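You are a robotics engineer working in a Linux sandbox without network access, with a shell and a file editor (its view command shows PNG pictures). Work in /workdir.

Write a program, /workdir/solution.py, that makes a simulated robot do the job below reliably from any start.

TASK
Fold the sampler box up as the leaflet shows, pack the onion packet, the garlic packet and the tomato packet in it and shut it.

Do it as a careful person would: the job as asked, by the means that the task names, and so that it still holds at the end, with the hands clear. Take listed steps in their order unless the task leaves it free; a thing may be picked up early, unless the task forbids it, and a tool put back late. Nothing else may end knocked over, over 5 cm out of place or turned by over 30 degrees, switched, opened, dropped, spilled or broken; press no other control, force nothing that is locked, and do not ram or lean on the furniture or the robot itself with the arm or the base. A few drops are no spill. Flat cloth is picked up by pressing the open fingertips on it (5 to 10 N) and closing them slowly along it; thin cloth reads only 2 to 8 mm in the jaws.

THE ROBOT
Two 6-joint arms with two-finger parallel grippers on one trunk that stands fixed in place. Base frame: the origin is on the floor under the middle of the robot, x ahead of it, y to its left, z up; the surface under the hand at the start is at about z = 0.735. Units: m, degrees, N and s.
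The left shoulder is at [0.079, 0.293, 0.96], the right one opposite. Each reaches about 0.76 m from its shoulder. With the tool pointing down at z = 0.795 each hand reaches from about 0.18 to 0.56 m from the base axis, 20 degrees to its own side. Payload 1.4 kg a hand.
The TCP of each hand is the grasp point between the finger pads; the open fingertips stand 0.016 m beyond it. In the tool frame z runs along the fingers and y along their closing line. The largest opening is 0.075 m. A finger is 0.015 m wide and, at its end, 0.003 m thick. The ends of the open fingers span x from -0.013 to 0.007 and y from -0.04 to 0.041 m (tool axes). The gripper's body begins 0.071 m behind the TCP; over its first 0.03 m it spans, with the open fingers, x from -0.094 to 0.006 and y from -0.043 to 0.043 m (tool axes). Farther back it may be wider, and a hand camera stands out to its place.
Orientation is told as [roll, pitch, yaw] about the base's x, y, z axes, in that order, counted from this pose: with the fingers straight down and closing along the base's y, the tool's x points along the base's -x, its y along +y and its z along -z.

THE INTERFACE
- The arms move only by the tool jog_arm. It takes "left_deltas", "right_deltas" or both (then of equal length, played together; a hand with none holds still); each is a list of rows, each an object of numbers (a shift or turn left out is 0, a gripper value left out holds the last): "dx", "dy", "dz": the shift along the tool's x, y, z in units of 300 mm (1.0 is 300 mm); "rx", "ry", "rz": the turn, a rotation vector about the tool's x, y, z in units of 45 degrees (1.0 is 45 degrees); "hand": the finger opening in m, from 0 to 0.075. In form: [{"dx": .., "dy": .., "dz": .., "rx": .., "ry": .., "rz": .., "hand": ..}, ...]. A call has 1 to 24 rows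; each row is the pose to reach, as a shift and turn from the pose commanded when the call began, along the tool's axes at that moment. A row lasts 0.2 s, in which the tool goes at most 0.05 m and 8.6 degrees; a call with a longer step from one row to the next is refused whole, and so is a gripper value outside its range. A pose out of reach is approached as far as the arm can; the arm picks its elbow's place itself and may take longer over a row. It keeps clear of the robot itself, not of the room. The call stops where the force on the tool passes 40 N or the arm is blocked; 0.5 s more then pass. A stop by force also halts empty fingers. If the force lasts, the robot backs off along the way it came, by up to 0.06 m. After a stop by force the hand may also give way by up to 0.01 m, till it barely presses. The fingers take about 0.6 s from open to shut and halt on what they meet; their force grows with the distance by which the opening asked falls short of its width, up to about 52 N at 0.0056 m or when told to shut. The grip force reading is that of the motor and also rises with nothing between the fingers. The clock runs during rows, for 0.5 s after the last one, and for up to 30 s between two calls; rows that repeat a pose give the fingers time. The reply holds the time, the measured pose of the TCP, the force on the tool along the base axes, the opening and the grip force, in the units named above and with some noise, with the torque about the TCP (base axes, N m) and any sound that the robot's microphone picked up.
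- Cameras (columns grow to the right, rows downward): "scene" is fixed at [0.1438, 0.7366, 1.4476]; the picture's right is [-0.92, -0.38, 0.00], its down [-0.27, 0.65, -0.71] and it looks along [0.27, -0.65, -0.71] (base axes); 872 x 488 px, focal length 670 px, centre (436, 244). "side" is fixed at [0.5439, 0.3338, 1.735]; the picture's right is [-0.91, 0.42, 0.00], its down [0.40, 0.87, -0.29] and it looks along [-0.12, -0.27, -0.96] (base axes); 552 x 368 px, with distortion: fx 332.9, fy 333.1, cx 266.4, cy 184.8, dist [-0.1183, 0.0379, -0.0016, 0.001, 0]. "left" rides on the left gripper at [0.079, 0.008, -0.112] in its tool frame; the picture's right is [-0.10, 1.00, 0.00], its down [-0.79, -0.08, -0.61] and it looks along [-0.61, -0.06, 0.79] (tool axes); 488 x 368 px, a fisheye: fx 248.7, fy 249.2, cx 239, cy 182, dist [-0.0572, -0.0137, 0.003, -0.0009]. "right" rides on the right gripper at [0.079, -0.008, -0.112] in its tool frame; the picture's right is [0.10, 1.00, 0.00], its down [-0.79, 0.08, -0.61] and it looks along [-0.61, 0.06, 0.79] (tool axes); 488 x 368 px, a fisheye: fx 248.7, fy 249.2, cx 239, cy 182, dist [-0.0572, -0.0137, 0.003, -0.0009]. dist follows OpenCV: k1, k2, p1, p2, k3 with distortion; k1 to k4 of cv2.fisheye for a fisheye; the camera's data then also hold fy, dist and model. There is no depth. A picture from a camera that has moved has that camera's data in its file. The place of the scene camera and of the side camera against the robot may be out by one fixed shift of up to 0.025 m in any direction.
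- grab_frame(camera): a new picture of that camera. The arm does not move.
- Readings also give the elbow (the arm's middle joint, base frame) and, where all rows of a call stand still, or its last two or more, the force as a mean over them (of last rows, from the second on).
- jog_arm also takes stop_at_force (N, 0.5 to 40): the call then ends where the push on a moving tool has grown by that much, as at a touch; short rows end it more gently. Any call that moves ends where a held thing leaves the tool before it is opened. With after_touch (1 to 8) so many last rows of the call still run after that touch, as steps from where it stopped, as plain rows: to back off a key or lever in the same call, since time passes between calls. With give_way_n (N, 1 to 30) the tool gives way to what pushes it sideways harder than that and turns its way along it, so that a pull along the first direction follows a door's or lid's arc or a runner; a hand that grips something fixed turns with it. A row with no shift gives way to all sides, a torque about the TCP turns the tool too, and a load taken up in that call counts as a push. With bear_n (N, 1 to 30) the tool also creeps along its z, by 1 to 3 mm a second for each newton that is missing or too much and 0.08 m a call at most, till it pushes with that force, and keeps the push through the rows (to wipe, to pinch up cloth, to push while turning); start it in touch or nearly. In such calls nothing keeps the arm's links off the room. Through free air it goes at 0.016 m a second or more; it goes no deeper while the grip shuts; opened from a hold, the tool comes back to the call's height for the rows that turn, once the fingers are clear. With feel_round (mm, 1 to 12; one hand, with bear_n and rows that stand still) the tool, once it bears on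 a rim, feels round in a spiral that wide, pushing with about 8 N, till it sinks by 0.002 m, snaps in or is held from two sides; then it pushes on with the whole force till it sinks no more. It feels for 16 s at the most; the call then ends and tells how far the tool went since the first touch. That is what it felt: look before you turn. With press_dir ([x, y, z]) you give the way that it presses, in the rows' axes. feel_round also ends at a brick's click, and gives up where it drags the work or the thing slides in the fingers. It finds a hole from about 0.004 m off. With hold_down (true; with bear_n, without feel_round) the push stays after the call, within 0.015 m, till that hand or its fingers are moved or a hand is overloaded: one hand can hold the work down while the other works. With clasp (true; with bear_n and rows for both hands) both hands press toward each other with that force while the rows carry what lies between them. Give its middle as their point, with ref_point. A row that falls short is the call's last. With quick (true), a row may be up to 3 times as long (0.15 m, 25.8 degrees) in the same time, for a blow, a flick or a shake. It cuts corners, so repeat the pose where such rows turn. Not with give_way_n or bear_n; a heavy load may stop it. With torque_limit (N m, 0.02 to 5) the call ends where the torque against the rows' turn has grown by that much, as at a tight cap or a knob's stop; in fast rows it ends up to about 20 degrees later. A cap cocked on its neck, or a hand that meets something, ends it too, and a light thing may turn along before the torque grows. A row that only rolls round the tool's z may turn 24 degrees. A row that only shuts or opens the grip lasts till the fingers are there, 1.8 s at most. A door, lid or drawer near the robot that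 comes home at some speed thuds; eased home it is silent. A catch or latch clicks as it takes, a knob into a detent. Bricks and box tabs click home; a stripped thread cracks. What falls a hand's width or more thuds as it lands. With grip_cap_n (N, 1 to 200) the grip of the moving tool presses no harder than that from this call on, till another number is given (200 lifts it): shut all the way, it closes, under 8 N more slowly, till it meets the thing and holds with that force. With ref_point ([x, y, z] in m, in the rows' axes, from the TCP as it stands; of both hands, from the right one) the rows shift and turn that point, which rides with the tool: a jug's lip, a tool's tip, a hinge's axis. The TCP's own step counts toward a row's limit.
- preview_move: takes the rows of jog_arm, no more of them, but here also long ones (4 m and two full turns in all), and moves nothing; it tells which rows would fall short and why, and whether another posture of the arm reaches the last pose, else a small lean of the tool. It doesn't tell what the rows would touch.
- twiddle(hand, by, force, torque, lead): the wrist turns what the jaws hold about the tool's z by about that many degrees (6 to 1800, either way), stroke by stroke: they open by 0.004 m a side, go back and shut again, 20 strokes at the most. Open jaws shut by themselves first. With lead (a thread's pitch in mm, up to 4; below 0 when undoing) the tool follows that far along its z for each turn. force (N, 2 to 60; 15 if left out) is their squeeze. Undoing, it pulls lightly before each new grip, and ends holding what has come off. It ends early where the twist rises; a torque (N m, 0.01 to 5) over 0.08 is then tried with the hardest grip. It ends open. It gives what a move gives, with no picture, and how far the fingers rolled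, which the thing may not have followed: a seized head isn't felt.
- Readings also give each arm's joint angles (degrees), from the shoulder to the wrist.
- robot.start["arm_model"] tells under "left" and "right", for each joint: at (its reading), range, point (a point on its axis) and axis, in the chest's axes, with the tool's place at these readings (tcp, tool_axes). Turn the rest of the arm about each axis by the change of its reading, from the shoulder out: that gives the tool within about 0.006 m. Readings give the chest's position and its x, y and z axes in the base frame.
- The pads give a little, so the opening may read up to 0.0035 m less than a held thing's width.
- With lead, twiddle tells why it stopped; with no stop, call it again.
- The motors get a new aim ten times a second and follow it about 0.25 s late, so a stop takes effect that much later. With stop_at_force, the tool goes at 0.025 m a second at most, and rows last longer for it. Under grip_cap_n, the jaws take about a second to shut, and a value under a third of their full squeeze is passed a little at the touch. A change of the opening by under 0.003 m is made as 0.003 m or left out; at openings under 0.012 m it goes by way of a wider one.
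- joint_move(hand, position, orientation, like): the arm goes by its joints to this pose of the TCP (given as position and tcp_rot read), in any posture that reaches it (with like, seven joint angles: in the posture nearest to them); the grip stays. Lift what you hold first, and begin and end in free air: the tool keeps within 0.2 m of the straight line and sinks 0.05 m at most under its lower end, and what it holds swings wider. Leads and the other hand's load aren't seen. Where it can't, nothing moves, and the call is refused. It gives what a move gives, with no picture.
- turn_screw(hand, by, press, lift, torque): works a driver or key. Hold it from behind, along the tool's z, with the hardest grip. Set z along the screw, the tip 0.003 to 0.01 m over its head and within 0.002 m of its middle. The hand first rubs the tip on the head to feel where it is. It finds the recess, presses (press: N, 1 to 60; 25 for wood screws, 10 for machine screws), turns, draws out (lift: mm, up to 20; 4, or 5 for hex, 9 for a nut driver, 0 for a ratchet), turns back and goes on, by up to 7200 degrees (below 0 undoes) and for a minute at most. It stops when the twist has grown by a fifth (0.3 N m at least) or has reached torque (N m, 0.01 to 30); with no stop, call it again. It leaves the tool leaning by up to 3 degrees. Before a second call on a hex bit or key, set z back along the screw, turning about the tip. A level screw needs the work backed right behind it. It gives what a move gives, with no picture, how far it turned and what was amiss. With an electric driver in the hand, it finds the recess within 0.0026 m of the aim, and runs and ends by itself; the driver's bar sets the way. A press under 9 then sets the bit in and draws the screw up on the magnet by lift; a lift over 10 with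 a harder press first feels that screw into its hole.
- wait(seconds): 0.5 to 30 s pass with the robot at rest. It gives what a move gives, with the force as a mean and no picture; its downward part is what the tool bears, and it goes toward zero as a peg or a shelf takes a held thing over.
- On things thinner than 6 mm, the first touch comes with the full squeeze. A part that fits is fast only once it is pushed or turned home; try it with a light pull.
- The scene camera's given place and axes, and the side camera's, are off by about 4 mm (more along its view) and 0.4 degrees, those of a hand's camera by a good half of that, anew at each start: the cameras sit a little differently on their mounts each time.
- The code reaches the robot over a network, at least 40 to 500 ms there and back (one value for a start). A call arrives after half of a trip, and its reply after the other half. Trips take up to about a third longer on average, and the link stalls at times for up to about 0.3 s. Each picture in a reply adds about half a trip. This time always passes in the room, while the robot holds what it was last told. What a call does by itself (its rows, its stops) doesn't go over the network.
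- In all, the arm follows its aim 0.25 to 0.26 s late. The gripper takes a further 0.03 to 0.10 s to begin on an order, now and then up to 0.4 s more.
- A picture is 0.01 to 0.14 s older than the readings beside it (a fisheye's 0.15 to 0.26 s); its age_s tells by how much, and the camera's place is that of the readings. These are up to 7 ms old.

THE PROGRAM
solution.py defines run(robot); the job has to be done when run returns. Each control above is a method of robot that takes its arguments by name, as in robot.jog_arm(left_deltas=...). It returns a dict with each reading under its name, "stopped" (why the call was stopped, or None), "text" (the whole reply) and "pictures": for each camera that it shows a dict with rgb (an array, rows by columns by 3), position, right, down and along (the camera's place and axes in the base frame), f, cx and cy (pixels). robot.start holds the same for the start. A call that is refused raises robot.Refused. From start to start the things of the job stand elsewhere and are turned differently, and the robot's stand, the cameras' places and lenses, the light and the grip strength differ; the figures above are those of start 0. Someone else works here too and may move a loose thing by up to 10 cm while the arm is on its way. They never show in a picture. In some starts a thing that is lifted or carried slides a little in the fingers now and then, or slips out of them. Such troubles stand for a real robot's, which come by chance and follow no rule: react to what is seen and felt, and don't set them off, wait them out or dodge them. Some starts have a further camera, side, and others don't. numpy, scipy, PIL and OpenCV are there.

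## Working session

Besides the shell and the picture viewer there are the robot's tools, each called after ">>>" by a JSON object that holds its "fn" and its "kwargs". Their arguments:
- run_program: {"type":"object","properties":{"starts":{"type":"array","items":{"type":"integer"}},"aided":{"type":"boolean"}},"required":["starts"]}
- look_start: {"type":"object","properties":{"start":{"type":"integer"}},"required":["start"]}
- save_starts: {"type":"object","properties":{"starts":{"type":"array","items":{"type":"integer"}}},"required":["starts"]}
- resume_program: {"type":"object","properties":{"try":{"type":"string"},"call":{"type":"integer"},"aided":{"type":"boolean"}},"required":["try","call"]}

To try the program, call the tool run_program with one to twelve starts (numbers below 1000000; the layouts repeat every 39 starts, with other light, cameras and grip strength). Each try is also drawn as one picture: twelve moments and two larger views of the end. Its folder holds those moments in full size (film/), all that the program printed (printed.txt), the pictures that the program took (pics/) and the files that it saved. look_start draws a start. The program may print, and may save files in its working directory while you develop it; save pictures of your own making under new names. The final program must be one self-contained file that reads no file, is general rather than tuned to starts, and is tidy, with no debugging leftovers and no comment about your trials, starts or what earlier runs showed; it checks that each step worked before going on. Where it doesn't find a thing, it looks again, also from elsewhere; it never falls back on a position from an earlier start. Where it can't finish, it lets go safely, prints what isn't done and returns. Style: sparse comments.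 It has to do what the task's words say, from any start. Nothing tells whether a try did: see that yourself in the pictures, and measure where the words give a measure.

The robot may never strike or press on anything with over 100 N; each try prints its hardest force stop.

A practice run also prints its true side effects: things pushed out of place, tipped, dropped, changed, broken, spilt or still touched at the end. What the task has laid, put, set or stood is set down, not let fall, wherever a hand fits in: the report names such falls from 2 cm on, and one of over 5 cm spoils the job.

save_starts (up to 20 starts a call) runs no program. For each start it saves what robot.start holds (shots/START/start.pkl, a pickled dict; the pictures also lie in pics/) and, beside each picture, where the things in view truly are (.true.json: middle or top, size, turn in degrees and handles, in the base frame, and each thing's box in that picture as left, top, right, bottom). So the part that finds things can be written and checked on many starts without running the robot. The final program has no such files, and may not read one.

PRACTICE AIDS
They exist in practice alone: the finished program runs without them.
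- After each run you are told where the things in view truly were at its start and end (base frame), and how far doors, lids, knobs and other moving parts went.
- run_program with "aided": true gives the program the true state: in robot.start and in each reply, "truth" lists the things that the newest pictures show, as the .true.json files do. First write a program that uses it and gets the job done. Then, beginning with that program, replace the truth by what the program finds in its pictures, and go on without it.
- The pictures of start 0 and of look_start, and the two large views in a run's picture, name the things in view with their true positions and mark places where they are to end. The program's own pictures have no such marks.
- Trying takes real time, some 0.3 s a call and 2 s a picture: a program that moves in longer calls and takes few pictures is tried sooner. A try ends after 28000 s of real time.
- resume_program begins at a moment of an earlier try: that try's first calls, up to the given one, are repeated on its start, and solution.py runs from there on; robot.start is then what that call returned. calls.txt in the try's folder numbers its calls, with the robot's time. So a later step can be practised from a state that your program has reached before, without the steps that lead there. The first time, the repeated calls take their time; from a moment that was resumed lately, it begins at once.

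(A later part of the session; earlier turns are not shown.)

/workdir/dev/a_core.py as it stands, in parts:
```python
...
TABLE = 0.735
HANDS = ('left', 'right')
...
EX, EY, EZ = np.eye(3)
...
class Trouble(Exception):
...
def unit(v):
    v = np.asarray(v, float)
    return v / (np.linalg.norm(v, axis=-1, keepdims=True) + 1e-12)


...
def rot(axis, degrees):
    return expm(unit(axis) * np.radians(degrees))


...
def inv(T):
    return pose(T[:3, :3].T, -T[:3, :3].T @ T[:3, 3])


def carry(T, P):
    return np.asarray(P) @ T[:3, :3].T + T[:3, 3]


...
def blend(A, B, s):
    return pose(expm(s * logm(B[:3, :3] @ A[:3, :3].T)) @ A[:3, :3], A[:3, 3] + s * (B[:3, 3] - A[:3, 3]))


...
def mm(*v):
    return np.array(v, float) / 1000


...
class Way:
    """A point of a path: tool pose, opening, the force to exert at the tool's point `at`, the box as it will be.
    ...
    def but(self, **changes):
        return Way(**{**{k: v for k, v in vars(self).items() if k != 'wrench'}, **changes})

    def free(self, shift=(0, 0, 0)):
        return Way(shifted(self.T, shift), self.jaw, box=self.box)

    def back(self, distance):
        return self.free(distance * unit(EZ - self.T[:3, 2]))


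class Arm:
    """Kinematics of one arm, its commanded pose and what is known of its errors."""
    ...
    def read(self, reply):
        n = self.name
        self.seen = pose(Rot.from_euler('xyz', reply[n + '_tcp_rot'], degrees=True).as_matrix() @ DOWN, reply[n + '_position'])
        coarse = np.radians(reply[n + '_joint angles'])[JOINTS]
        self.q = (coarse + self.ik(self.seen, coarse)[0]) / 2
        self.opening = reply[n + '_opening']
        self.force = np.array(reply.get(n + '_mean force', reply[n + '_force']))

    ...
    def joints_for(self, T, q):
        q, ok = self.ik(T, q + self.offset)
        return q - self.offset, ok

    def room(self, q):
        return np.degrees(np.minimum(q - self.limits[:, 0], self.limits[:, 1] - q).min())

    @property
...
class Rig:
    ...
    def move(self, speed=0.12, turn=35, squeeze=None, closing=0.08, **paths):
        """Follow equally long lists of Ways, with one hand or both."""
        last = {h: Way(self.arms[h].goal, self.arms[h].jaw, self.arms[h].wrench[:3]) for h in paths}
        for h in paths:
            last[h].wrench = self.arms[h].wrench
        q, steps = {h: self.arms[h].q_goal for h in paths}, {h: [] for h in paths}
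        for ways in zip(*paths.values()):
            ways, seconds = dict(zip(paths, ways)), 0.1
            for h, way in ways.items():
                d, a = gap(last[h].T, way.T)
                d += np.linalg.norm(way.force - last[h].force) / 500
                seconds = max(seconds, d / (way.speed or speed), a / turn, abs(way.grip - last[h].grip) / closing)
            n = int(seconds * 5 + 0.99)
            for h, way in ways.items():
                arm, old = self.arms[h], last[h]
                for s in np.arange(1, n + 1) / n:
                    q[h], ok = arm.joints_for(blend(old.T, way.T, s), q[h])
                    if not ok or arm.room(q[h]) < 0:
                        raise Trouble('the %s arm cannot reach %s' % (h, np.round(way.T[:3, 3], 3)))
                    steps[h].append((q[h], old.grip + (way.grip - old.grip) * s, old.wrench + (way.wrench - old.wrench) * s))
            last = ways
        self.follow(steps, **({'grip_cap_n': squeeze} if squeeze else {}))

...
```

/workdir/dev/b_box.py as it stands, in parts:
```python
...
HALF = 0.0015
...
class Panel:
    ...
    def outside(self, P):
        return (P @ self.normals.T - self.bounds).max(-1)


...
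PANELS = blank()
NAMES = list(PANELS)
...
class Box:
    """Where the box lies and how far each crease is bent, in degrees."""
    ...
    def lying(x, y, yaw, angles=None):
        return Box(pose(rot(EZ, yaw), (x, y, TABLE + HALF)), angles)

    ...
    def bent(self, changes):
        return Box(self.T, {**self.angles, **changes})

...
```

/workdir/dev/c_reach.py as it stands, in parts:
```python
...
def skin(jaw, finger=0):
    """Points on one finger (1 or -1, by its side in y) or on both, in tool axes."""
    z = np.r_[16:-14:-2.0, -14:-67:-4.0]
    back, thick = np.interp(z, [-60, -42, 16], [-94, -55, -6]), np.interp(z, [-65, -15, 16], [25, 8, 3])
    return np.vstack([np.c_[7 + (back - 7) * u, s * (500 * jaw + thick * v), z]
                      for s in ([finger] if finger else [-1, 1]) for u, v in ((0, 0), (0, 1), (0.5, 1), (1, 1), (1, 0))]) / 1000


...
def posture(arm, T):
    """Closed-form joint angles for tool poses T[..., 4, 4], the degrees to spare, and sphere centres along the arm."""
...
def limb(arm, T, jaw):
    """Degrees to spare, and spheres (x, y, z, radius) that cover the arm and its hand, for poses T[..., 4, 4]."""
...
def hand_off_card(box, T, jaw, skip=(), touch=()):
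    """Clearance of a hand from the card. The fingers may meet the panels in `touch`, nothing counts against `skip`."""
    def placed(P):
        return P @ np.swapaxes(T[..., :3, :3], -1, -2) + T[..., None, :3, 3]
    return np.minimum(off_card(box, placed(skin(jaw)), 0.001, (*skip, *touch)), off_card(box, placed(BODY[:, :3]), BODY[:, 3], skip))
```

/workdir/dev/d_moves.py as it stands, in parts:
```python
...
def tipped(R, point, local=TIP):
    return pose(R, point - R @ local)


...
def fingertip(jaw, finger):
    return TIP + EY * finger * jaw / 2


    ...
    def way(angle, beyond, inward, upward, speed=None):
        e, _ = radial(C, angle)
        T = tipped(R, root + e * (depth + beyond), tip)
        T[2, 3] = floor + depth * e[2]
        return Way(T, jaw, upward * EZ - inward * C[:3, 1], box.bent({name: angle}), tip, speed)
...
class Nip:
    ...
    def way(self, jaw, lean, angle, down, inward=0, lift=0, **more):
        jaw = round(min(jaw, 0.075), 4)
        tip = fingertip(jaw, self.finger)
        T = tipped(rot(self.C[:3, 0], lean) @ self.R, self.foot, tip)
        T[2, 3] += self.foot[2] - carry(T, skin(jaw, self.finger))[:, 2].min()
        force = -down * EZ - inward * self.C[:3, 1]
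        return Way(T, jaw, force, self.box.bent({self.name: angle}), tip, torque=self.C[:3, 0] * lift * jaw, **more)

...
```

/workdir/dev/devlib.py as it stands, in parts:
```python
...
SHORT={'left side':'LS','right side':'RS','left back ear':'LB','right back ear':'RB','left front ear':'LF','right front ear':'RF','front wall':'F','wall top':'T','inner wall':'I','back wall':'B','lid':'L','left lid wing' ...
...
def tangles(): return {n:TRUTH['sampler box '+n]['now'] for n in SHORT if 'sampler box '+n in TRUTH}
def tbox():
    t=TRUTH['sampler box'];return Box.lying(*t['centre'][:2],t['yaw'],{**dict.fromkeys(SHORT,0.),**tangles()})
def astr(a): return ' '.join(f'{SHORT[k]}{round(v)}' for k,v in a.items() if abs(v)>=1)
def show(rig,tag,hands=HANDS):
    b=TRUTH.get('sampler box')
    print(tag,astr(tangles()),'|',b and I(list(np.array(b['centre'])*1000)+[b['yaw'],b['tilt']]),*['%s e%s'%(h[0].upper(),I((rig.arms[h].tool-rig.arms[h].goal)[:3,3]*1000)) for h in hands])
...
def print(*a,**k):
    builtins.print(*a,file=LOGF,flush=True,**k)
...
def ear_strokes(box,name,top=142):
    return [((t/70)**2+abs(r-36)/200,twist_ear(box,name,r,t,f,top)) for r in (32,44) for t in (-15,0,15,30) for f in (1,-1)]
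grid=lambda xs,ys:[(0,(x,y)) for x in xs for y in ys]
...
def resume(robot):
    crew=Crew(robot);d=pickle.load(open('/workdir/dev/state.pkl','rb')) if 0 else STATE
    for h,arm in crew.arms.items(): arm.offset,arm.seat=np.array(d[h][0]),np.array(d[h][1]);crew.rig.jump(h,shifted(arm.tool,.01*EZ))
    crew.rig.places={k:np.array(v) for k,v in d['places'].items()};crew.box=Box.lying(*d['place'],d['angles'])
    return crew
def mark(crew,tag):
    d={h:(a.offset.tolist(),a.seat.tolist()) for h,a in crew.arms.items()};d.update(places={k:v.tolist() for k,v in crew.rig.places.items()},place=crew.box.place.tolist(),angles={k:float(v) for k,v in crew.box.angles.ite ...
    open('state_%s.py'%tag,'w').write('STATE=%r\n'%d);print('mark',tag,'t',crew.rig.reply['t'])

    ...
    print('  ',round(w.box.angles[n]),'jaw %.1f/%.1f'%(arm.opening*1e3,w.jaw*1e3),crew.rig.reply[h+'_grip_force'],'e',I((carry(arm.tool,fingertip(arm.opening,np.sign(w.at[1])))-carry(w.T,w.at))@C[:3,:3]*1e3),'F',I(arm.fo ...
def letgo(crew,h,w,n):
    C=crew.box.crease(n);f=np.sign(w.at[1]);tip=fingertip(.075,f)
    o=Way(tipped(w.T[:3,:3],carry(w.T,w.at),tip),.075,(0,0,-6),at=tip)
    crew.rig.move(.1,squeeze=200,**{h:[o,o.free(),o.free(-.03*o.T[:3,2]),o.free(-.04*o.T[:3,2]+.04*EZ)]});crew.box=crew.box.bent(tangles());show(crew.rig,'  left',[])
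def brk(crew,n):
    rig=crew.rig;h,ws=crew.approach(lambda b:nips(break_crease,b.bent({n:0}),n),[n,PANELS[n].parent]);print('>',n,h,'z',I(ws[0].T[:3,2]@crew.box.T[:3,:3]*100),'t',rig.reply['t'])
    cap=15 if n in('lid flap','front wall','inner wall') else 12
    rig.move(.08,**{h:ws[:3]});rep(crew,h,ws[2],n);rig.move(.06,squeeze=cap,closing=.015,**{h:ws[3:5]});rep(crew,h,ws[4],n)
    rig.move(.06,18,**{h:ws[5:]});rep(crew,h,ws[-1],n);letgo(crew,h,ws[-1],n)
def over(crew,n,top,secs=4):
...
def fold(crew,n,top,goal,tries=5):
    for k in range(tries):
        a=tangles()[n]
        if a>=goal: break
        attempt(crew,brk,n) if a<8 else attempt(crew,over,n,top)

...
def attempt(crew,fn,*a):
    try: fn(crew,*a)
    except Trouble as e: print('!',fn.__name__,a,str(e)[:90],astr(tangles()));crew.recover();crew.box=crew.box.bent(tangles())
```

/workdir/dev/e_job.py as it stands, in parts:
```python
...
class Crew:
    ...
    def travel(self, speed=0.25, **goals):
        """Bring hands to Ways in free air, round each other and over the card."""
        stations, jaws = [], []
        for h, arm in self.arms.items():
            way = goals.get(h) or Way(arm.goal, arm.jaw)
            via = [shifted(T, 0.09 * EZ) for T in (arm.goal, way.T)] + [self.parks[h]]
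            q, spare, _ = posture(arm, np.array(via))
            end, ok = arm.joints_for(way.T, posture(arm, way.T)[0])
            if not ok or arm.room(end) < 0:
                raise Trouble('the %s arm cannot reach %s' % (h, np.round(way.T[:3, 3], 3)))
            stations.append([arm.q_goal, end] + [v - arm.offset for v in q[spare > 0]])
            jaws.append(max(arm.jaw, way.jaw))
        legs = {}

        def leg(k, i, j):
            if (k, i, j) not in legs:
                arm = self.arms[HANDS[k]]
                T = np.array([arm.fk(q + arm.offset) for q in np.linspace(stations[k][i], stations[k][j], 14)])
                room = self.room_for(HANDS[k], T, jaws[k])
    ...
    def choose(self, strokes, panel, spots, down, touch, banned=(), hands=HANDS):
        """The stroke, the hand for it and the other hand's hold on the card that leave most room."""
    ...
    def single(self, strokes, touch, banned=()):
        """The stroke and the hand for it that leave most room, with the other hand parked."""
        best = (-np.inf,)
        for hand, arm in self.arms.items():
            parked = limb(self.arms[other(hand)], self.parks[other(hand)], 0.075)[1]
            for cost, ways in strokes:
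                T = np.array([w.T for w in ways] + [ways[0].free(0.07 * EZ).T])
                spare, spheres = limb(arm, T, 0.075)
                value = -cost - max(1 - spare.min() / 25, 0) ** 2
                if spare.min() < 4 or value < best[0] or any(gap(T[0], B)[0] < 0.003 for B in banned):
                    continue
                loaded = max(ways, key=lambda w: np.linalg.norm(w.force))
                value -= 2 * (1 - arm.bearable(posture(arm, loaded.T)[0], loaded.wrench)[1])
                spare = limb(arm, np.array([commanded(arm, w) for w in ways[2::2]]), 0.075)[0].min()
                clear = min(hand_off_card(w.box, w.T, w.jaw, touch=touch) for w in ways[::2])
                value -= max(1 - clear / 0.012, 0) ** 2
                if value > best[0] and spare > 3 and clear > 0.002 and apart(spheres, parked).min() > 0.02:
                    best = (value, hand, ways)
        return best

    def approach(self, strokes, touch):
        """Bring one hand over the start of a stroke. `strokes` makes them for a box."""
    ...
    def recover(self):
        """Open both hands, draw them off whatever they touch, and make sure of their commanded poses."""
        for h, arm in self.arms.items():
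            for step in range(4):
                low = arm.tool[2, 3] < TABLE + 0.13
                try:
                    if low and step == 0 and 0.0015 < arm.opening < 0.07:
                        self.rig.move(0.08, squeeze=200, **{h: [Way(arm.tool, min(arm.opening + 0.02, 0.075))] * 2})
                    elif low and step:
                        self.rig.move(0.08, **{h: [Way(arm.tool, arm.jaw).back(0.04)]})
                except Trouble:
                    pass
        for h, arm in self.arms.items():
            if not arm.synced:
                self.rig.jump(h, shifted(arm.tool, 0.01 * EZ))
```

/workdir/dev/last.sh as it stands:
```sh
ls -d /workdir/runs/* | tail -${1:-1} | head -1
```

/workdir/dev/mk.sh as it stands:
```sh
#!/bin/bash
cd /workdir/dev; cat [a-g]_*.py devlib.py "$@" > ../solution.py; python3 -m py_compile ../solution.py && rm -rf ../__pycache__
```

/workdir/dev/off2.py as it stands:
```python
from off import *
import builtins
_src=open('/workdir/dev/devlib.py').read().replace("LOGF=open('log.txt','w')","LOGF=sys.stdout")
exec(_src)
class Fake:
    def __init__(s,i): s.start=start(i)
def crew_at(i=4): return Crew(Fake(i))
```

>>> {"fn": "resume_program", "kwargs": {"try": "runs/032_start11", "call": 25, "aided": true}}

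```text
start 11: the program ran to its end; ended at 237 s after 95 calls; force stops 0; side effects: none; picture: runs/034_start11/film.png
truly, at the start (base frame, m): sampler box middle [0.375, 0.141, 0.736], turned -5.0 degrees; onion packet middle [0.541, -0.25, 0.751], turned 141.0 degrees; sampler box inside top [0.375, 0.142, 0.738], turned -5.0 degrees; garlic packet middle [0.47, -0.198, 0.751], turned 144.0 degrees; tomato packet middle [0.398, -0.147, 0.751], turned 147.0 degrees; sampler box front wall middle [0.367, 0.048, 0.736], turned to -0.0 degrees (shut 90.0, open 0.0); sampler box left side middle [0.255, 0.151, 0.736], turned to 0.0 degrees (shut 90.0, open 0.0); sampler box left front ear middle [0.247, 0.056, 0.736], turned to -0.0 degrees (shut 90.0, open 0.0); sampler box wall top middle [0.365, 0.021, 0.736], turned to -0.0 degrees (shut 90.0, open 0.0); sampler box inner wall middle [0.362, -0.005, 0.736], turned to 0.0 degrees (shut 90.0, open 0.0); sampler box back wall middle [0.382, 0.233, 0.736], turned to -0.0 degrees (shut 90.0, open 0.0); sampler box left back ear middle [0.263, 0.242, 0.736], turned to 0.0 degrees (shut 90.0, open 0.0); sampler box right side middle [0.494, 0.131, 0.736], turned to 0.0 degrees (shut 90.0, open 0.0); sampler box right front ear middle [0.486, 0.036, 0.736], turned to -0.0 degrees (shut 90.0, open 0.0); sampler box right back ear middle [0.502, 0.223, 0.736], turned to 0.0 degrees (shut 90.0, open 0.0); sampler box lid middle [0.39, 0.32, 0.736], turned to -0.0 degrees (shut 90.0, open 0.0)
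truly, at the end (base frame, m): sampler box middle [0.39, 0.098, 0.736], turned -41.0 degrees; onion packet middle [0.541, -0.25, 0.751], turned 141.0 degrees; sampler box inside top [0.391, 0.1, 0.738], turned -41.0 degrees; garlic packet middle [0.47, -0.198, 0.751], turned 144.0 degrees; tomato packet middle [0.398, -0.147, 0.751], turned 147.0 degrees; sampler box lid middle [0.507, 0.235, 0.736], turned to -0.0 degrees (shut 90.0, open 0.0); sampler box right side middle [0.466, 0.033, 0.76], turned to 78.4 degrees (shut 90.0, open 0.0); sampler box left lid wing middle [0.426, 0.309, 0.737], turned to 0.0 degrees (shut 90.0, open 0.0); sampler box lid flap middle [0.561, 0.298, 0.737], turned to 0.0 degrees (shut 90.0, open 0.0); sampler box right back ear middle [0.527, 0.102, 0.759], turned to -0.4 degrees (shut 90.0, open 0.0); sampler box left back ear middle [0.371, 0.236, 0.759], turned to 0.1 degrees (shut 90.0, open 0.0); sampler box back wall middle [0.45, 0.169, 0.736], turned to 0.0 degrees (shut 90.0, open 0.0); sampler box right front ear middle [0.405, -0.04, 0.76], turned to -0.4 degrees (shut 90.0, open 0.0); sampler box front wall middle [0.329, 0.028, 0.737], turned to 0.0 degrees (shut 90.0, open 0.0); sampler box right lid wing middle [0.592, 0.166, 0.737], turned to 0.1 degrees (shut 90.0, open 0.0); sampler box left side middle [0.311, 0.166, 0.759], turned to 71.5 degrees (shut 90.0, open 0.0)
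truly, parts that move: sampler box front wall turns from 90 (shut) to 0 (open) degrees: -0 at the start, -0 to 0.2 on the way, 0 at the end; sampler box left side turns from 90 (shut) to 0 (open) degrees: 0 at the start, 0 to 125.4 on the way, 71.5 at the end; sampler box left front ear turns from 90 (shut) to 0 (open) degrees: -0 at the start, -0 to 0.2 on the way, 0.2 at the end; sampler box wall top turns from 90 (shut) to 0 (open) degrees: -0 at the start, -0 to -0 on the way, -0 at the end; sampler box inner wall turns from 90 (shut) to 0 (open) degrees: 0 at the start, 0 to 0 on the way, -0 at the end; sampler box back wall turns from 90 (shut) to 0 (open) degrees: -0 at the start, -0 to 0.1 on the way, 0 at the end; sampler box left back ear turns from 90 (shut) to 0 (open) degrees: 0 at the start, 0 to 0.1 on the way, 0.1 at the end; sampler box right side turns from 90 (shut) to 0 (open) degrees: 0 at the start, 0 to 137.4 on the way, 78.4 at the end
```

```bash
cd /workdir/dev; cat $(./last.sh)/log.txt
```

```text
> right side left z -4,0,-100 t 50.5
   0 jaw 74.5/75.0 0.0 e 1,-2,4 F 0,0,20 lag 60 
   0 jaw 64.3/66.0 10.6 e 2,-1,2 F 1,9,21 lag 87 
   43 jaw 56.0/60.8 4.1 e 2,-2,0 F 1,7,15 lag 109 RS39
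  left RS15 | 372,141,737,-5,0
> right side left z -4,0,-100 t 65.2
   82 jaw 52.0/52.8 0.1 e 5,0,-2 F -1,5,18 lag 125 RS78
  left RS36 | 372,141,736,-5,0
> right side left z -3,0,-100 t 78.8
   105 jaw 42.8/43.8 0.1 e 4,-6,-3 F 0,1,23 lag 123 RS107
   138 jaw 19.2/19.5 4.3 e 3,-2,-2 F 1,0,20 lag 115 RS137
  left RS79 | 371,141,736,-5,0
> slide right side left t 106.4
  grip 0.0025 RS79
! slide ('right side', (0.4, 0.16, -20)) the left arm cannot reach [0.5 0.1 0.8] RS79
> left side left z 4,0,-100 t 125.2
   0 jaw 74.7/75.0 0.2 e -1,9,0 F -1,3,23 lag 38 
   0 jaw 57.5/66.0 11.9 e 0,8,0 F 1,10,27 lag 29 
   43 jaw 54.2/60.8 2.4 e -2,6,1 F 1,11,19 lag 79 LS39
  left LS14 RS79 | 400,156,737,-19,0
> left side left z 4,0,-100 t 139.1
   81 jaw 53.2/53.1 4.2 e 0,8,2 F 0,9,20 lag 92 LS62
! over ('left side', 138) the left arm cannot reach [0.3 0.2 0.8] LS62 RS78
> left side left z 4,-21,-98 t 151.3
   105 jaw 39.8/40.7 0.1 e 0,11,1 F -1,10,19 lag 94 LS97
   138 jaw 16.3/16.9 0.1 e 1,12,1 F -1,9,18 lag 84 LS125
! over ('left side', 138) the left arm cannot reach [0.3 0.2 0.8] LS125 RS78
mark sides t 170.4
! ear ('left front ear',) no way to set both hands to the left front ear LS72 RS78
> left back ear left z 5,26,-96 x 1,-97,-26 hold 60,-40,3 err 90,97,-10 t 211.3
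  grip 0.0 LS72 RS78
  top 142.0 -3,0,-3 LS72 RS78
  left LS72 RS78 | 390,98,736,-41,0
! ear ('right front ear',) no way to set both hands to the right front ear LS72 RS78
! ear ('right back ear',) no way to set both hands to the right back ear LS72 RS78
mark ears t 236.6
```

```bash
cd /workdir/dev; cat > t7.py <<'E'
from off import *
import subprocess
d=subprocess.getoutput('./last.sh') if not sys.argv[1].startswith('/') else sys.argv.pop(1)
st,LOG,CAMS=pickle.load(open(d+'/log.pkl','rb'));arms={h:Arm(h,st) for h in HANDS}
I=lambda v:','.join(str(int(round(x))) for x in v)
t0,t1=map(float,sys.argv[1:3])
for i,e in enumerate(LOG):
    if t0<=e['r']['t']<=t1:
        print(e['r']['t'],end=' ')
        for h in sys.argv[3:] or HANDS:
            a=e['arms'][h];print(h[0],'F',I(e['r'][h+'_force']),'w',I(a['w'][:3]),'tool',I(a['tool'][:3,3]*1e3),'e',I((a['tool']-a['goal'])[:3,3]*1e3),'q',I(np.degrees(a['q'])),'qe',np.round(np.degrees(a['q']-a['qg']),1),'way',I(a['way']),'jaw',round(e['r'][h+'_opening']*1e3),end=' ')
        b={t['name']:t for t in e['r'].get('truth',[])}.get('sampler box')
        print(b and I(list(np.array(b['centre'][:2])*1e3)+[b['yaw']]),(e['r']['stopped'] or '')[11:70])
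E
python3 t7.py 120 175 left
```

```text
123.1 l F 4,-2,-1 w 0,0,0 tool 263,188,830 e 1,0,1 q 11,-1,147,31,79,95 qe [ 0.2 -0.  -0.3  0.2  0.2  0.3] way -1,-1,1,-1,-1,1 jaw 75 400,156,-19 
125.2 l F -5,2,0 w 0,0,0 tool 300,193,830 e 2,-2,2 q 15,7,134,37,90,85 qe [ 0.3  0.3 -0.8  0.6 -0.1  0.5] way 1,1,-1,1,1,-1 jaw 75 400,156,-19 
128.7 l F -3,0,23 w 0,0,-14 tool 287,200,753 e -8,2,1 q 14,21,142,17,90,83 qe [-0.3 -0.4  0.4  1.4 -0.3 -0.7] way -1,1,1,-1,1,-1 jaw 75 400,156,-19 
131.1 l F -9,4,27 w 5,-2,-22 tool 296,197,753 e -3,1,1 q 14,22,140,17,90,83 qe [-0.2  0.2 -0.6  1.7 -0.3 -0.5] way 0,1,-1,-1,1,0 jaw 58 400,156,-19 
133.9 l F -10,5,19 w 5,-2,-17 tool 309,191,768 e -4,0,0 q 17,45,102,62,92,86 qe [ 0.1  0.1  0.3  0.2 -0.2 -0.4] way 1,1,-1,1,1,1 jaw 54 400,156,-19 
136.3 l F 0,0,-2 w 0,0,0 tool 327,187,845 e 2,0,-2 q 16,38,94,77,92,86 qe [-0.1  0.1  0.  -0.6 -0.1 -0. ] way 1,-1,-1,1,0,1 jaw 75 400,156,-19 
139.1 l F 4,-2,-1 w 0,0,0 tool 299,196,826 e -1,-1,-2 q 15,8,134,36,90,84 qe [ 0.3  0.4  0.  -0.1  0.3  0.3] way -1,-1,1,-1,-1,-1 jaw 75 400,156,-19 
142.5 l F -4,2,21 w 0,0,-14 tool 296,198,753 e -7,2,1 q 15,22,140,18,90,84 qe [-0.2 -0.4  0.3  1.3 -0.1 -0.1] way -1,1,1,-1,-1,1 jaw 74 400,156,-19 
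146.1 l F -8,3,20 w 2,-1,-18 tool 323,189,771 e -7,3,2 q 17,60,81,83,93,87 qe [-0.2  0.6  0.   1.6 -0.1 -0.4] way 1,1,-1,1,1,1 jaw 53 401,155,-19 
147.8 l F -4,1,4 w 0,0,0 tool 315,192,783 e -8,3,11 q 16,60,80,87,93,86 qe [-0.3 -0.1 -0.3  3.4 -0.2 -0.6] way -1,1,-1,1,0,-1 jaw 73 401,155,-19 
151.3 l F 5,-2,-1 w 0,0,0 tool 307,199,829 e -1,1,-1 q 7,13,131,37,78,76 qe [-0.1 -0.   0.   0.2  0.4 -0.2] way -1,-1,1,-1,-1,-1 jaw 74 401,155,-19 
154.8 l F -1,2,20 w 0,0,-14 tool 300,198,754 e -8,2,0 q 7,27,136,20,78,76 qe [-0.2 -0.3  0.4  1.5  0.2 -0.2] way 0,1,1,-1,-1,1 jaw 73 402,155,-19 
158.5 l F -10,3,19 w 2,-1,-18 tool 331,188,767 e -9,3,1 q 12,63,78,84,85,83 qe [ 0.1  0.7  0.2  1.7  0.6 -0. ] way 1,1,-1,1,1,1 jaw 40 402,155,-19 
164.2 l F -10,2,18 w 2,-1,-18 tool 338,187,759 e -2,2,-7 q 12,64,77,83,85,84 qe [ 0.2  1.2 -0.4 -0.1  0.8  0.9] way 1,1,-1,1,1,1 jaw 16 402,155,-19 
168.8 l F -9,3,18 w 2,-1,-18 tool 338,187,759 e -2,2,-7 q 12,64,77,83,85,84 qe [ 0.2  1.3 -0.5  0.   0.9  0.9] way 1,1,-1,1,1,1 jaw 16 402,155,-19 
170.4 l F -2,2,6 w 0,0,0 tool 330,188,770 e -8,1,10 q 12,64,77,86,85,84 qe [ 0.1 -0.1 -0.2  3.3 -0.  -0.4] way 1,1,-1,1,1,1 jaw 36 402,155,-19 
```

```bash
cd /workdir/dev; python3 - <<'E'
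s=open('a_core.py').read()
s=s.replace('''                    q[h], ok = arm.joints_for(blend(old.T, way.T, s), q[h])
                    if not ok or arm.room(q[h]) < 0:
                        raise Trouble('the %s arm cannot reach %s' % (h, np.round(way.T[:3, 3], 3)))
''','''                    q[h] = arm.reaching(blend(old.T, way.T, s), q[h])
''')
s=s.replace('''    def room(self, q):
        return np.degrees(np.minimum(q - self.limits[:, 0], self.limits[:, 1] - q).min())
''','''    def reaching(self, T, q):
        """Joint angles within their limits that put the tool at a pose or close by."""
        q, ok = self.joints_for(T, q)
        within = np.clip(q, self.limits[:, 0] + 0.02, self.limits[:, 1] - 0.02)
        if not ok or np.abs(within - q).max() > 0.12:
            raise Trouble('the %s arm cannot reach %s' % (self.name, np.round(T[:3, 3], 3)))
        return within
''')
open('a_core.py','w').write(s)
s=open('e_job.py').read()
s=s.replace('''            end, ok = arm.joints_for(way.T, posture(arm, way.T)[0])
            if not ok or arm.room(end) < 0:
                raise Trouble('the %s arm cannot reach %s' % (h, np.round(way.T[:3, 3], 3)))
''','''            end = arm.reaching(way.T, posture(arm, way.T)[0]) if h in goals else arm.q_goal
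''')
s=s.replace("[ways[0].free(0.07 * EZ).T])\n                spare, spheres","[w.free(0.07 * EZ).T for w in (ways[0], ways[-1])[:2 if ways[-1].order == 0 else 1]])\n                spare, spheres")
s=s.replace('''Way(arm.tool, min(arm.opening + 0.02, 0.075))] * 2})''','''Way(arm.tool, min(arm.opening + 0.02 + 0.05 * (arm.opening > 0.008), 0.075))] * 2})''')
open('e_job.py','w').write(s)
s=open('devlib.py').read()
i=s.index('def letgo');j=s.index('def brk')
s=s[:i]+'''def letgo(crew,h,ws,n):
    w=ws[-1];tip=fingertip(.075,np.sign(w.at[1]))
    o=Way(tipped(w.T[:3,:3],carry(w.T,w.at),tip),.075,(0,0,-6),at=tip)
    crew.rig.move(.1,50,squeeze=200,**{h:[o,ws[1].but(torque=0,speed=None),ws[0],ws[0].free(.07*EZ)]});crew.box=crew.box.bent(tangles());show(crew.rig,'  left',[])
'''+s[j:]
s=s.replace("letgo(crew,h,ws[-1],n)","letgo(crew,h,ws,n)").replace("rig.move(.08,**{h:ws[:3]});","rig.move(.1,**{h:ws[:1]});rig.move(.08,**{h:ws[1:3]});")
open('devlib.py','w').write(s)
E
cat > t8.py <<'E'
from off2 import *
crew=crew_at(11)
for place in ((.40,.16,-20),(.39,.08,-10),(.37,.1,-35),(.4,.12,-80)):
  for n in ('left front ear','right front ear','left back ear','right back ear'):
    b=Box.lying(*place,{**dict.fromkeys(NAMES[1:],0.),'left side':79,'right side':80})
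    print(place,SHORT[n],end=' ')
    for a,top in ((0,142),(0,80),(40,142)):
        S=ear_strokes(b.bent({n:a}),n,top)
        for h,arm in crew.arms.items():
            sp=np.array([limb(arm,np.array([w.T for w in ways]+[ways[0].back(.07).T]),0)[0].min() for c,ways in S])
            cl=np.array([min(hand_off_card(w.box,w.T,w.jaw,touch=[n]) for w in ways[::2]) for c,ways in S])
            print(h[0],((sp>4)&(cl>.002)).sum(),end=' ')
        r=crew.choose(S,'floor',grid((-60,0,60),(-40,0,40)),14,[n]);print('%.1f'%r[0],end=' | ')
    print()
E
time python3 t8.py
```

```text
(0.4, 0.16, -20) LF l 8 r 0 -1.3 | l 8 r 5 -0.3 | l 8 r 0 -1.3 | 
(0.4, 0.16, -20) RF l 1 r 0 -inf | l 3 r 3 -0.4 | l 3 r 0 -inf | 
(0.4, 0.16, -20) LB l 8 r 0 -0.6 | l 8 r 0 -0.2 | l 8 r 0 -0.6 | 
(0.4, 0.16, -20) RB l 1 r 0 -1.7 | l 3 r 0 -0.6 | l 3 r 0 -1.8 | 
(0.39, 0.08, -10) LF l 6 r 0 -inf | l 6 r 3 -0.7 | l 6 r 2 -inf | 
(0.39, 0.08, -10) RF l 0 r 0 -inf | l 0 r 4 -0.3 | l 2 r 0 -inf | 
(0.39, 0.08, -10) LB l 8 r 0 -0.7 | l 8 r 0 -0.2 | l 8 r 0 -0.5 | 
(0.39, 0.08, -10) RB l 3 r 0 -inf | l 5 r 0 -0.3 | l 3 r 0 -inf | 
(0.37, 0.1, -35) LF l 0 r 0 -inf | l 0 r 0 -inf | l 6 r 0 -1.8 | 
(0.37, 0.1, -35) RF l 1 r 0 -inf | l 3 r 5 -0.2 | l 3 r 0 -inf | 
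(0.37, 0.1, -35) LB l 8 r 0 -0.6 | l 8 r 0 -0.2 | l 8 r 0 -0.6 | 
(0.37, 0.1, -35) RB l 1 r 0 -inf | l 3 r 0 -0.8 | l 3 r 0 -inf | 
(0.4, 0.12, -80) LF l 0 r 0 -inf | l 1 r 0 -1.2 | l 8 r 0 -0.8 | 
(0.4, 0.12, -80) RF l 1 r 0 -inf | l 3 r 0 -inf | l 2 r 4 -0.6 | 
(0.4, 0.12, -80) LB l 2 r 0 -1.0 | l 4 r 0 -0.1 | l 2 r 0 -1.0 | 
(0.4, 0.12, -80) RB l 0 r 0 -inf | l 0 r 0 -inf | l 0 r 0 -inf | 
real	1m6.946s
user	1m4.005s
sys	0m2.450s
```

```bash
cd /workdir/dev; cat >> d_moves.py <<'E'


def swing_ear(box, name, flip, lean, top):
    """Like a pair of compasses: one fingertip stands on the card and the other leads the ear round."""
    panel, start = PANELS[name], box.angles[name]
    s, f = np.sign(panel.hinge[0]), panel.out[1]
    u, v, root = f * box.T[:3, 1], -s * box.T[:3, 0], carry(box.T, mm(s * 96.5, f * 65.7, 1.5))
    bearing = np.radians(np.interp(start, [0, 50], [45, 100]))
    foot, ways = root + (panel.depth + 0.009) * (np.cos(bearing) * u + np.sin(bearing) * v), []
    for k, angle in enumerate([start, *np.linspace(start, top, 10)]):
        bent = box.bent({name: angle, panel.parent: 87 if k else box.angles[panel.parent]})
        c, n = np.cos(np.radians(angle)), np.sin(np.radians(angle))
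        aim = root + np.interp(angle, [30, 110], [0.044, 0.036]) * (c * u + n * v)
        for _ in range(5):
            jaw = round(min(np.linalg.norm(aim - foot), 0.075), 4)
            y = unit(aim - foot)
            y = flip * unit(y + EZ * 0.006 / jaw)
            x = np.cross(y, -EZ)
            T = tipped(rot(y, lean) @ np.column_stack([unit(x), y, np.cross(unit(x), y)]), foot, fingertip(jaw, -flip))
            T[2, 3] += foot[2] - carry(T, skin(jaw, -flip))[:, 2].min()
            P = carry(inv(bent.frames[name]) @ T, skin(jaw, flip))
            depth = np.where(panel.outside(P) < 0.001, P[:, 2], -1)
            miss = depth.max() + HALF + (0 if k else 0.007) if depth.max() > -1 else -0.01
            aim = aim - miss * (c * v - n * u)
        if miss > 0.003:
            return None
        ways.append(Way(T, jaw, -12 * EZ, bent, fingertip(jaw, -flip)))
        ways[-1].touch = carry(bent.frames[name], P[depth.argmax()])
    first = ways[0]
    return [first.free(0.006 * EZ), first.but(force=-3 * EZ, speed=0.015), *ways]
E
sed -i "s/if k != 'wrench'}/if k not in ('wrench', 'touch')}/" a_core.py
cat > t8.py <<'E'
from off2 import *
Z=dict.fromkeys(NAMES[1:],0.)
for n in ('right front ear','left back ear'):
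  for a,top in ((0,95),(48,150)):
    b=Box.lying(0,0,0,{**Z,'left side':76,'right side':76,n:a})
    for flip in (1,-1):
        for lean in (-30,-15,0,15,30):
            w=swing_ear(b,n,flip,lean,top)
            if w: print(SHORT[n],a,flip,lean,'jaw',I([x.jaw*1e3 for x in w[2::2]]),'h',I([(x.touch[2]-TABLE)*1e3 for x in w[3::2]]),'r',I([np.linalg.norm(abs(x.touch[:2])-[.0965,.0657])*1e3 for x in w[3::2]]),'yaw',I([np.degrees(np.arctan2(x.T[1,0],x.T[0,0])) for x in (w[2],w[-1])]),'clear %.0f'%(1e3*min(hand_off_card(x.box,x.T,x.jaw,touch=[n,'floor','front wall','back wall','wall top','lid']) for x in w)))
E
python3 t8.py
```

```text
RF 0 1 -30 jaw 72,54,44,34,22,44 h 45,45,45,48,36 r 18,21,27,36,56 yaw 91,162 clear 5
RF 0 1 -15 jaw 71,52,40,29,27,46 h 46,46,46,44,39 r 28,31,37,42,51 yaw 92,165 clear 3
RF 0 1 0 jaw 71,50,36,26,32,46 h 47,47,43,45,44 r 38,40,45,43,44 yaw 93,167 clear 0
RF 0 1 15 jaw 69,48,32,26,32,48 h 41,41,13,13,13 r 45,47,41,42,44 yaw 95,169 clear 0
RF 0 1 30 jaw 68,46,32,26,33,48 h 40,16,16,16,16 r 52,39,42,42,44 yaw 96,171 clear -1
RF 0 -1 -30 jaw 71,51,38,26,32,48 h 46,46,46,45,42 r 34,36,42,46,47 yaw -84,-9 clear 1
RF 0 -1 -15 jaw 72,53,42,31,26,46 h 46,46,48,47,40 r 23,26,31,40,55 yaw -85,-11 clear -0
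RF 48 1 -30 jaw 72,56,48,37,25,47 h 45,45,45,49,40 r 16,17,23,35,55 yaw 41,109 clear 9
RF 48 1 -15 jaw 72,54,44,33,31,49 h 46,46,46,48,43 r 26,27,32,36,49 yaw 42,111 clear 11
RF 48 1 0 jaw 71,53,40,31,35,49 h 47,47,47,10,10 r 35,36,41,37,42 yaw 44,113 clear 4
RF 48 1 15 jaw 70,50,37,31,35,50 h 45,45,13,13,13 r 44,44,36,37,41 yaw 45,115 clear 3
RF 48 1 30 jaw 69,48,37,31,36,51 h 42,16,16,16,16 r 51,35,36,37,41 yaw 46,117 clear -1
RF 48 -1 -30 jaw 72,53,42,32,35,50 h 47,49,49,48,45 r 32,32,37,40,45 yaw -134,-63 clear 2
RF 48 -1 -15 jaw 72,56,46,35,30,50 h 48,48,48,49,39 r 20,21,27,35,52 yaw -135,-65 clear 9
RF 48 -1 0 jaw 72,59,51,41,24,48 h 47,47,47,47,34 r 5,7,12,24,58 yaw -136,-67 clear 0
RF 48 -1 30 jaw 72,57,54,75,75,46 h 48,23,24,24,19 r 30,2,18,78,59 yaw -139,-72 clear -14
LB 0 1 -30 jaw 66,48,38,30,20,42 h 45,45,45,45,28 r 17,20,25,35,53 yaw -93,-13 clear 8
LB 0 1 -15 jaw 66,47,35,23,24,42 h 46,46,45,40,39 r 28,30,35,45,52 yaw -91,-11 clear 9
LB 0 1 0 jaw 65,45,32,20,27,43 h 43,43,39,10,10 r 37,39,44,42,45 yaw -90,-8 clear 1
LB 0 1 15 jaw 65,44,28,20,28,43 h 40,39,13,14,13 r 45,46,41,43,45 yaw -89,-6 clear 1
LB 0 1 30 jaw 63,42,27,20,28,41 h 38,16,16,17,16 r 51,39,41,43,44 yaw -87,-4 clear -1
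LB 0 -1 -30 jaw 66,46,33,21,28,42 h 46,46,44,40,40 r 33,36,41,47,47 yaw 93,176 clear 6
LB 0 -1 -15 jaw 66,48,37,26,24,42 h 46,48,48,40,32 r 23,24,29,48,52 yaw 91,174 clear 6
LB 48 1 -30 jaw 66,50,42,33,21,44 h 39,45,45,45,33 r 52,16,21,34,53 yaw -143,-67 clear 9
LB 48 1 -15 jaw 67,49,39,28,27,45 h 46,46,46,44,39 r 26,26,31,38,49 yaw -141,-65 clear 9
LB 48 1 0 jaw 67,48,35,25,30,45 h 47,47,43,10,10 r 35,36,40,37,42 yaw -140,-63 clear 1
LB 48 1 15 jaw 65,46,32,25,30,45 h 41,41,13,13,13 r 43,43,35,37,42 yaw -138,-61 clear 0
LB 48 1 30 jaw 64,44,32,25,31,44 h 40,16,16,17,16 r 50,35,36,38,41 yaw -137,-58 clear -1
LB 48 -1 -30 jaw 66,48,37,26,31,44 h 46,46,46,42,16 r 31,32,37,41,40 yaw 43,122 clear 3
LB 48 -1 -15 jaw 66,50,41,30,26,45 h 48,48,48,43,37 r 20,21,26,43,52 yaw 42,119 clear 8
```

```bash
cd /workdir/dev; cat >> devlib.py <<'E'

FLAT=['floor','front wall','wall top','inner wall','back wall','lid']
def swings(box,n,top):
    out=[]
    for flip,lean in ((1,0),(1,15),(1,-15),(-1,-15),(-1,-25),(-1,-35)):
        w=swing_ear(box,n,flip,lean,top)
        if w: w[0].tag=None;out.append(((lean/60)**2+(flip*lean<0)*.2+(flip<0)*.1,w));del w[0].tag
    return out
def swing(crew,n,top):
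    rig=crew.rig;h,ws=crew.approach(lambda b:swings(b,n,top),[n,*FLAT]);Rb=crew.box.T[:3,:3];print('>',n,h,'z',I(ws[0].T[:3,2]@Rb*100),'x',I(ws[0].T[:3,0]@Rb*100),'err',I((crew.box.place-tbox().place)*[1e3,1e3,1]),'t',rig.reply['t'])
    rig.move(.1,**{h:ws[:1]});rig.move(.08,**{h:ws[1:3]})
    for a,b in ((3,6),(6,9),(9,13)):
        rig.move(.05,25,squeeze=12,closing=.03,**{h:ws[a:b]});w=ws[b-1];arm=crew.arms[h]
        print('  ',round(w.box.angles[n]),'jaw %.1f/%.1f'%(arm.opening*1e3,w.jaw*1e3),'e',I((carry(arm.tool,w.at)-carry(w.T,w.at))@Rb*1e3),astr(tangles()))
    back=[w for w in ws[:2:-1] if w.box.angles[n]>.6*top-25];rig.move(.1,50,**{h:back+[back[-1].free(),back[-1].free(.08*EZ)]});crew.box=crew.box.bent(tangles());show(rig,'  left',[])
E
cat > x4.py <<'E'
def main(robot):
    crew=resume(robot)
    fold(crew,'right side',138,70)
    attempt(crew,slide,'right side',(.40,.14,-20))
    fold(crew,'left side',138,70);mark(crew,'sides')
    for n in NAMES:
        if 'ear' in n and crew.box.angles[PANELS[n].parent]>60: attempt(crew,swing,n,95);attempt(crew,swing,n,150)
    mark(crew,'ears')
E
./mk.sh x4.py s11_survey.py
```

```text
(no output)
```

>>> {"fn": "resume_program", "kwargs": {"try": "runs/032_start11", "call": 25, "aided": true}}

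```text
start 11: the program ran to its end; ended at 254 s after 112 calls; force stops 0; side effects: none; picture: runs/035_start11/film.png
truly, at the start (base frame, m): sampler box middle [0.375, 0.141, 0.736], turned -5.0 degrees; onion packet middle [0.541, -0.25, 0.751], turned 141.0 degrees; sampler box inside top [0.375, 0.142, 0.738], turned -5.0 degrees; garlic packet middle [0.47, -0.198, 0.751], turned 144.0 degrees; tomato packet middle [0.398, -0.147, 0.751], turned 147.0 degrees; sampler box front wall middle [0.367, 0.048, 0.736], turned to -0.0 degrees (shut 90.0, open 0.0); sampler box left side middle [0.255, 0.151, 0.736], turned to 0.0 degrees (shut 90.0, open 0.0); sampler box left front ear middle [0.247, 0.056, 0.736], turned to -0.0 degrees (shut 90.0, open 0.0); sampler box wall top middle [0.365, 0.021, 0.736], turned to -0.0 degrees (shut 90.0, open 0.0); sampler box inner wall middle [0.362, -0.005, 0.736], turned to 0.0 degrees (shut 90.0, open 0.0); sampler box back wall middle [0.382, 0.233, 0.736], turned to -0.0 degrees (shut 90.0, open 0.0); sampler box left back ear middle [0.263, 0.242, 0.736], turned to 0.0 degrees (shut 90.0, open 0.0); sampler box right side middle [0.494, 0.131, 0.736], turned to 0.0 degrees (shut 90.0, open 0.0); sampler box right front ear middle [0.486, 0.036, 0.736], turned to -0.0 degrees (shut 90.0, open 0.0); sampler box right back ear middle [0.502, 0.223, 0.736], turned to 0.0 degrees (shut 90.0, open 0.0); sampler box lid middle [0.39, 0.32, 0.736], turned to -0.0 degrees (shut 90.0, open 0.0)
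truly, at the end (base frame, m): sampler box middle [0.57, 0.139, 0.737], turned 8.0 degrees; onion packet middle [0.541, -0.25, 0.751], turned 141.0 degrees; sampler box inside top [0.57, 0.141, 0.738], turned 8.0 degrees; garlic packet middle [0.47, -0.198, 0.751], turned 144.0 degrees; tomato packet middle [0.398, -0.147, 0.751], turned 147.0 degrees; sampler box left back ear middle [0.456, 0.217, 0.759], turned to -0.1 degrees (shut 90.0, open 0.0); sampler box left lid wing middle [0.437, 0.307, 0.737], turned to 0.5 degrees (shut 90.0, open 0.0); sampler box left side middle [0.469, 0.126, 0.76], turned to 75.7 degrees (shut 90.0, open 0.0); sampler box back wall middle [0.558, 0.231, 0.737], turned to -0.1 degrees (shut 90.0, open 0.0); sampler box lid middle [0.546, 0.318, 0.737], turned to 0.1 degrees (shut 90.0, open 0.0); sampler box lid flap middle [0.535, 0.4, 0.737], turned to 0.0 degrees (shut 90.0, open 0.0); sampler box right back ear middle [0.66, 0.244, 0.759], turned to -1.1 degrees (shut 90.0, open 0.0); sampler box left front ear middle [0.484, 0.032, 0.76], turned to 6.0 degrees (shut 90.0, open 0.0); sampler box right lid wing middle [0.655, 0.335, 0.737], turned to 0.3 degrees (shut 90.0, open 0.0); sampler box right side middle [0.671, 0.153, 0.76], turned to 76.5 degrees (shut 90.0, open 0.0); sampler box front wall middle [0.582, 0.047, 0.737], turned to -0.2 degrees (shut 90.0, open 0.0)
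truly, parts that move: sampler box front wall turns from 90 (shut) to 0 (open) degrees: -0 at the start, -11 to 0.3 on the way, -0.2 at the end; sampler box left side turns from 90 (shut) to 0 (open) degrees: 0 at the start, 0 to 131.5 on the way, 75.7 at the end; sampler box left front ear turns from 90 (shut) to 0 (open) degrees: -0 at the start, -0 to 20.1 on the way, 6 at the end; sampler box wall top turns from 90 (shut) to 0 (open) degrees: -0 at the start, -0.1 to 3.3 on the way, 0 at the end; sampler box inner wall turns from 90 (shut) to 0 (open) degrees: 0 at the start, 0 to 5 on the way, 0.6 at the end; sampler box back wall turns from 90 (shut) to 0 (open) degrees: -0 at the start, -2.9 to 2.5 on the way, -0.1 at the end; sampler box left back ear turns from 90 (shut) to 0 (open) degrees: 0 at the start, -2.8 to 13.5 on the way, -0.1 at the end; sampler box right side turns from 90 (shut) to 0 (open) degrees: 0 at the start, 0 to 135.6 on the way, 76.5 at the end
```

```bash
cd /workdir/dev; cat $(./last.sh)/log.txt
```

```text
> right side left z -4,0,-100 t 50.5
   0 jaw 74.5/75.0 0.0 e 2,-1,3 F -3,-8,18 lag 60 
   0 jaw 63.5/66.0 14.0 e 3,0,2 F 0,7,21 lag 88 
   43 jaw 52.5/60.8 0.1 e 3,0,0 F 0,8,14 lag 109 RS13
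  left RS13 | 377,138,736,-4,0
> right side left z -4,0,-100 t 64.3
   79 jaw 53.0/54.0 0.1 e 3,-1,-1 F 0,5,16 lag 117 RS28
  left RS24 | 370,136,736,-5,0
> right side left z -4,0,-100 t 77.7
   100 jaw 42.8/43.9 0.0 e 4,-3,-2 F 1,2,21 lag 125 RS100
   138 jaw 15.5/16.1 3.0 e 3,0,-2 F 0,1,19 lag 115 RS135
  left RS78 RB-1 RF-1 | 378,133,736,-4,0
! slide ('right side', (0.4, 0.14, -20)) no way to set a hand to the right side RS78 RB-1 RF-1
> left side left z 4,0,-100 t 103.5
   0 jaw 74.7/75.0 0.0 e 4,10,2 F -2,4,23 lag 29 
   0 jaw 56.8/66.0 14.3 e 3,9,2 F 0,11,25 lag 31 
   43 jaw 54.0/60.8 0.0 e 5,6,2 F 2,11,19 lag 79 LS39
  left LS14 RS78 RB-1 RF-1 | 378,133,736,-4,0
> left side left z 4,-21,-98 t 117.2
! over ('left side', 138) stopped in row 15 (left hand): the held thing left the tool; the commanded pose is now the LS31 RS78 RB-1 RF-1
> left side left z 4,-21,-98 t 139.3
   105 jaw 40.8/41.7 0.0 e 3,4,1 F 0,8,19 lag 76 LS102
   138 jaw 16.5/17.8 0.1 e 3,6,1 F 0,6,18 lag 66 LS131
  left LS76 RS78 RB-1 RF-1 | 383,134,736,-3,0
mark sides t 161.2
> left front ear right z -7,26,-96 x -8,-96,-26 err 4,5,0 t 165.5
   21 jaw 47.8/47.5 e 0,-2,-1 LS97 RS78 RB-1 LF12 RF-1
   53 jaw 33.3/31.0 e -5,-2,-1 LS111 RS78 RB-1 LF20 RF-1 F-7 T3 I2 B2
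   95 jaw 47.5/46.3 e -23,-3,-1 LS122 RS77 LB-1 RB-1 LF12 RF-1 F-6 T2 I3 B2
  left LS76 RS77 LB-1 RB-1 LF8 RF-1 | 420,124,737,-14,0
> left front ear right z -10,25,-96 x 6,-96,-26 err 6,4,-1 t 186.6
   39 jaw 44.5/43.3 e -5,-2,-1 LS101 RS77 LB-1 RB-1 LF18 RF-1 F-2 T2
   87 jaw 29.7/30.3 e -21,-13,-2 LS122 RS77 LB-3 RB-1 LF20 RF-1 F-11 T3 I5 B2
   150 jaw 68.3/68.3 e -21,-14,-1 LS117 RS77 LB-1 RB-1 LF11 RF-1 F-5 T1 I2 B1
  left LS76 RS77 LB-1 RB-1 LF9 RF-1 | 469,111,737,-22,0
> left back ear left z -8,-26,-96 x -3,97,-26 err 2,5,1 t 212.1
   20 jaw 44.5/42.7 e -4,0,2 LS88 RS77 LB8 RB-1 LF9 RF-1
   52 jaw 29.3/26.9 e -5,-1,2 LS108 RS77 LB14 RB-1 LF9 RF-1 F-2 B-3 L3
   95 jaw 43.0/42.5 e -21,6,1 LS119 RS76 LB-1 RB-1 LF3 RF-1
  left LS76 RS76 RB-1 LF6 RF-1 | 539,129,737,2,0
> left back ear left z -9,-26,-96 x -1,97,-26 err -61,-9,-20 t 232.7
   34 jaw 36.7/36.6 e -2,-2,2 LS76 RS76 RB-1 LF6 RF-1
   84 jaw 31.8/32.3 e -3,4,2 LS116 RS76 LB2 RB-1 LF6 RF-1 F-2
   150 jaw 67.5/67.3 e -2,2,2 LS93 RS76 LB1 RB-1 LF6 RF-1
  left LS76 RS76 RB-1 LF6 RF-1 | 570,139,737,8,0
! swing ('right front ear', 95) no way to set a hand to the right front ear LS76 RS76 RB-1 LF6 RF-1
! swing ('right front ear', 150) no way to set a hand to the right front ear LS76 RS76 RB-1 LF6 RF-1
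! swing ('right back ear', 95) no way to set a hand to the right back ear LS76 RS76 RB-1 LF6 RF-1
! swing ('right back ear', 150) no way to set a hand to the right back ear LS76 RS76 RB-1 LF6 RF-1
mark ears t 254.3
```

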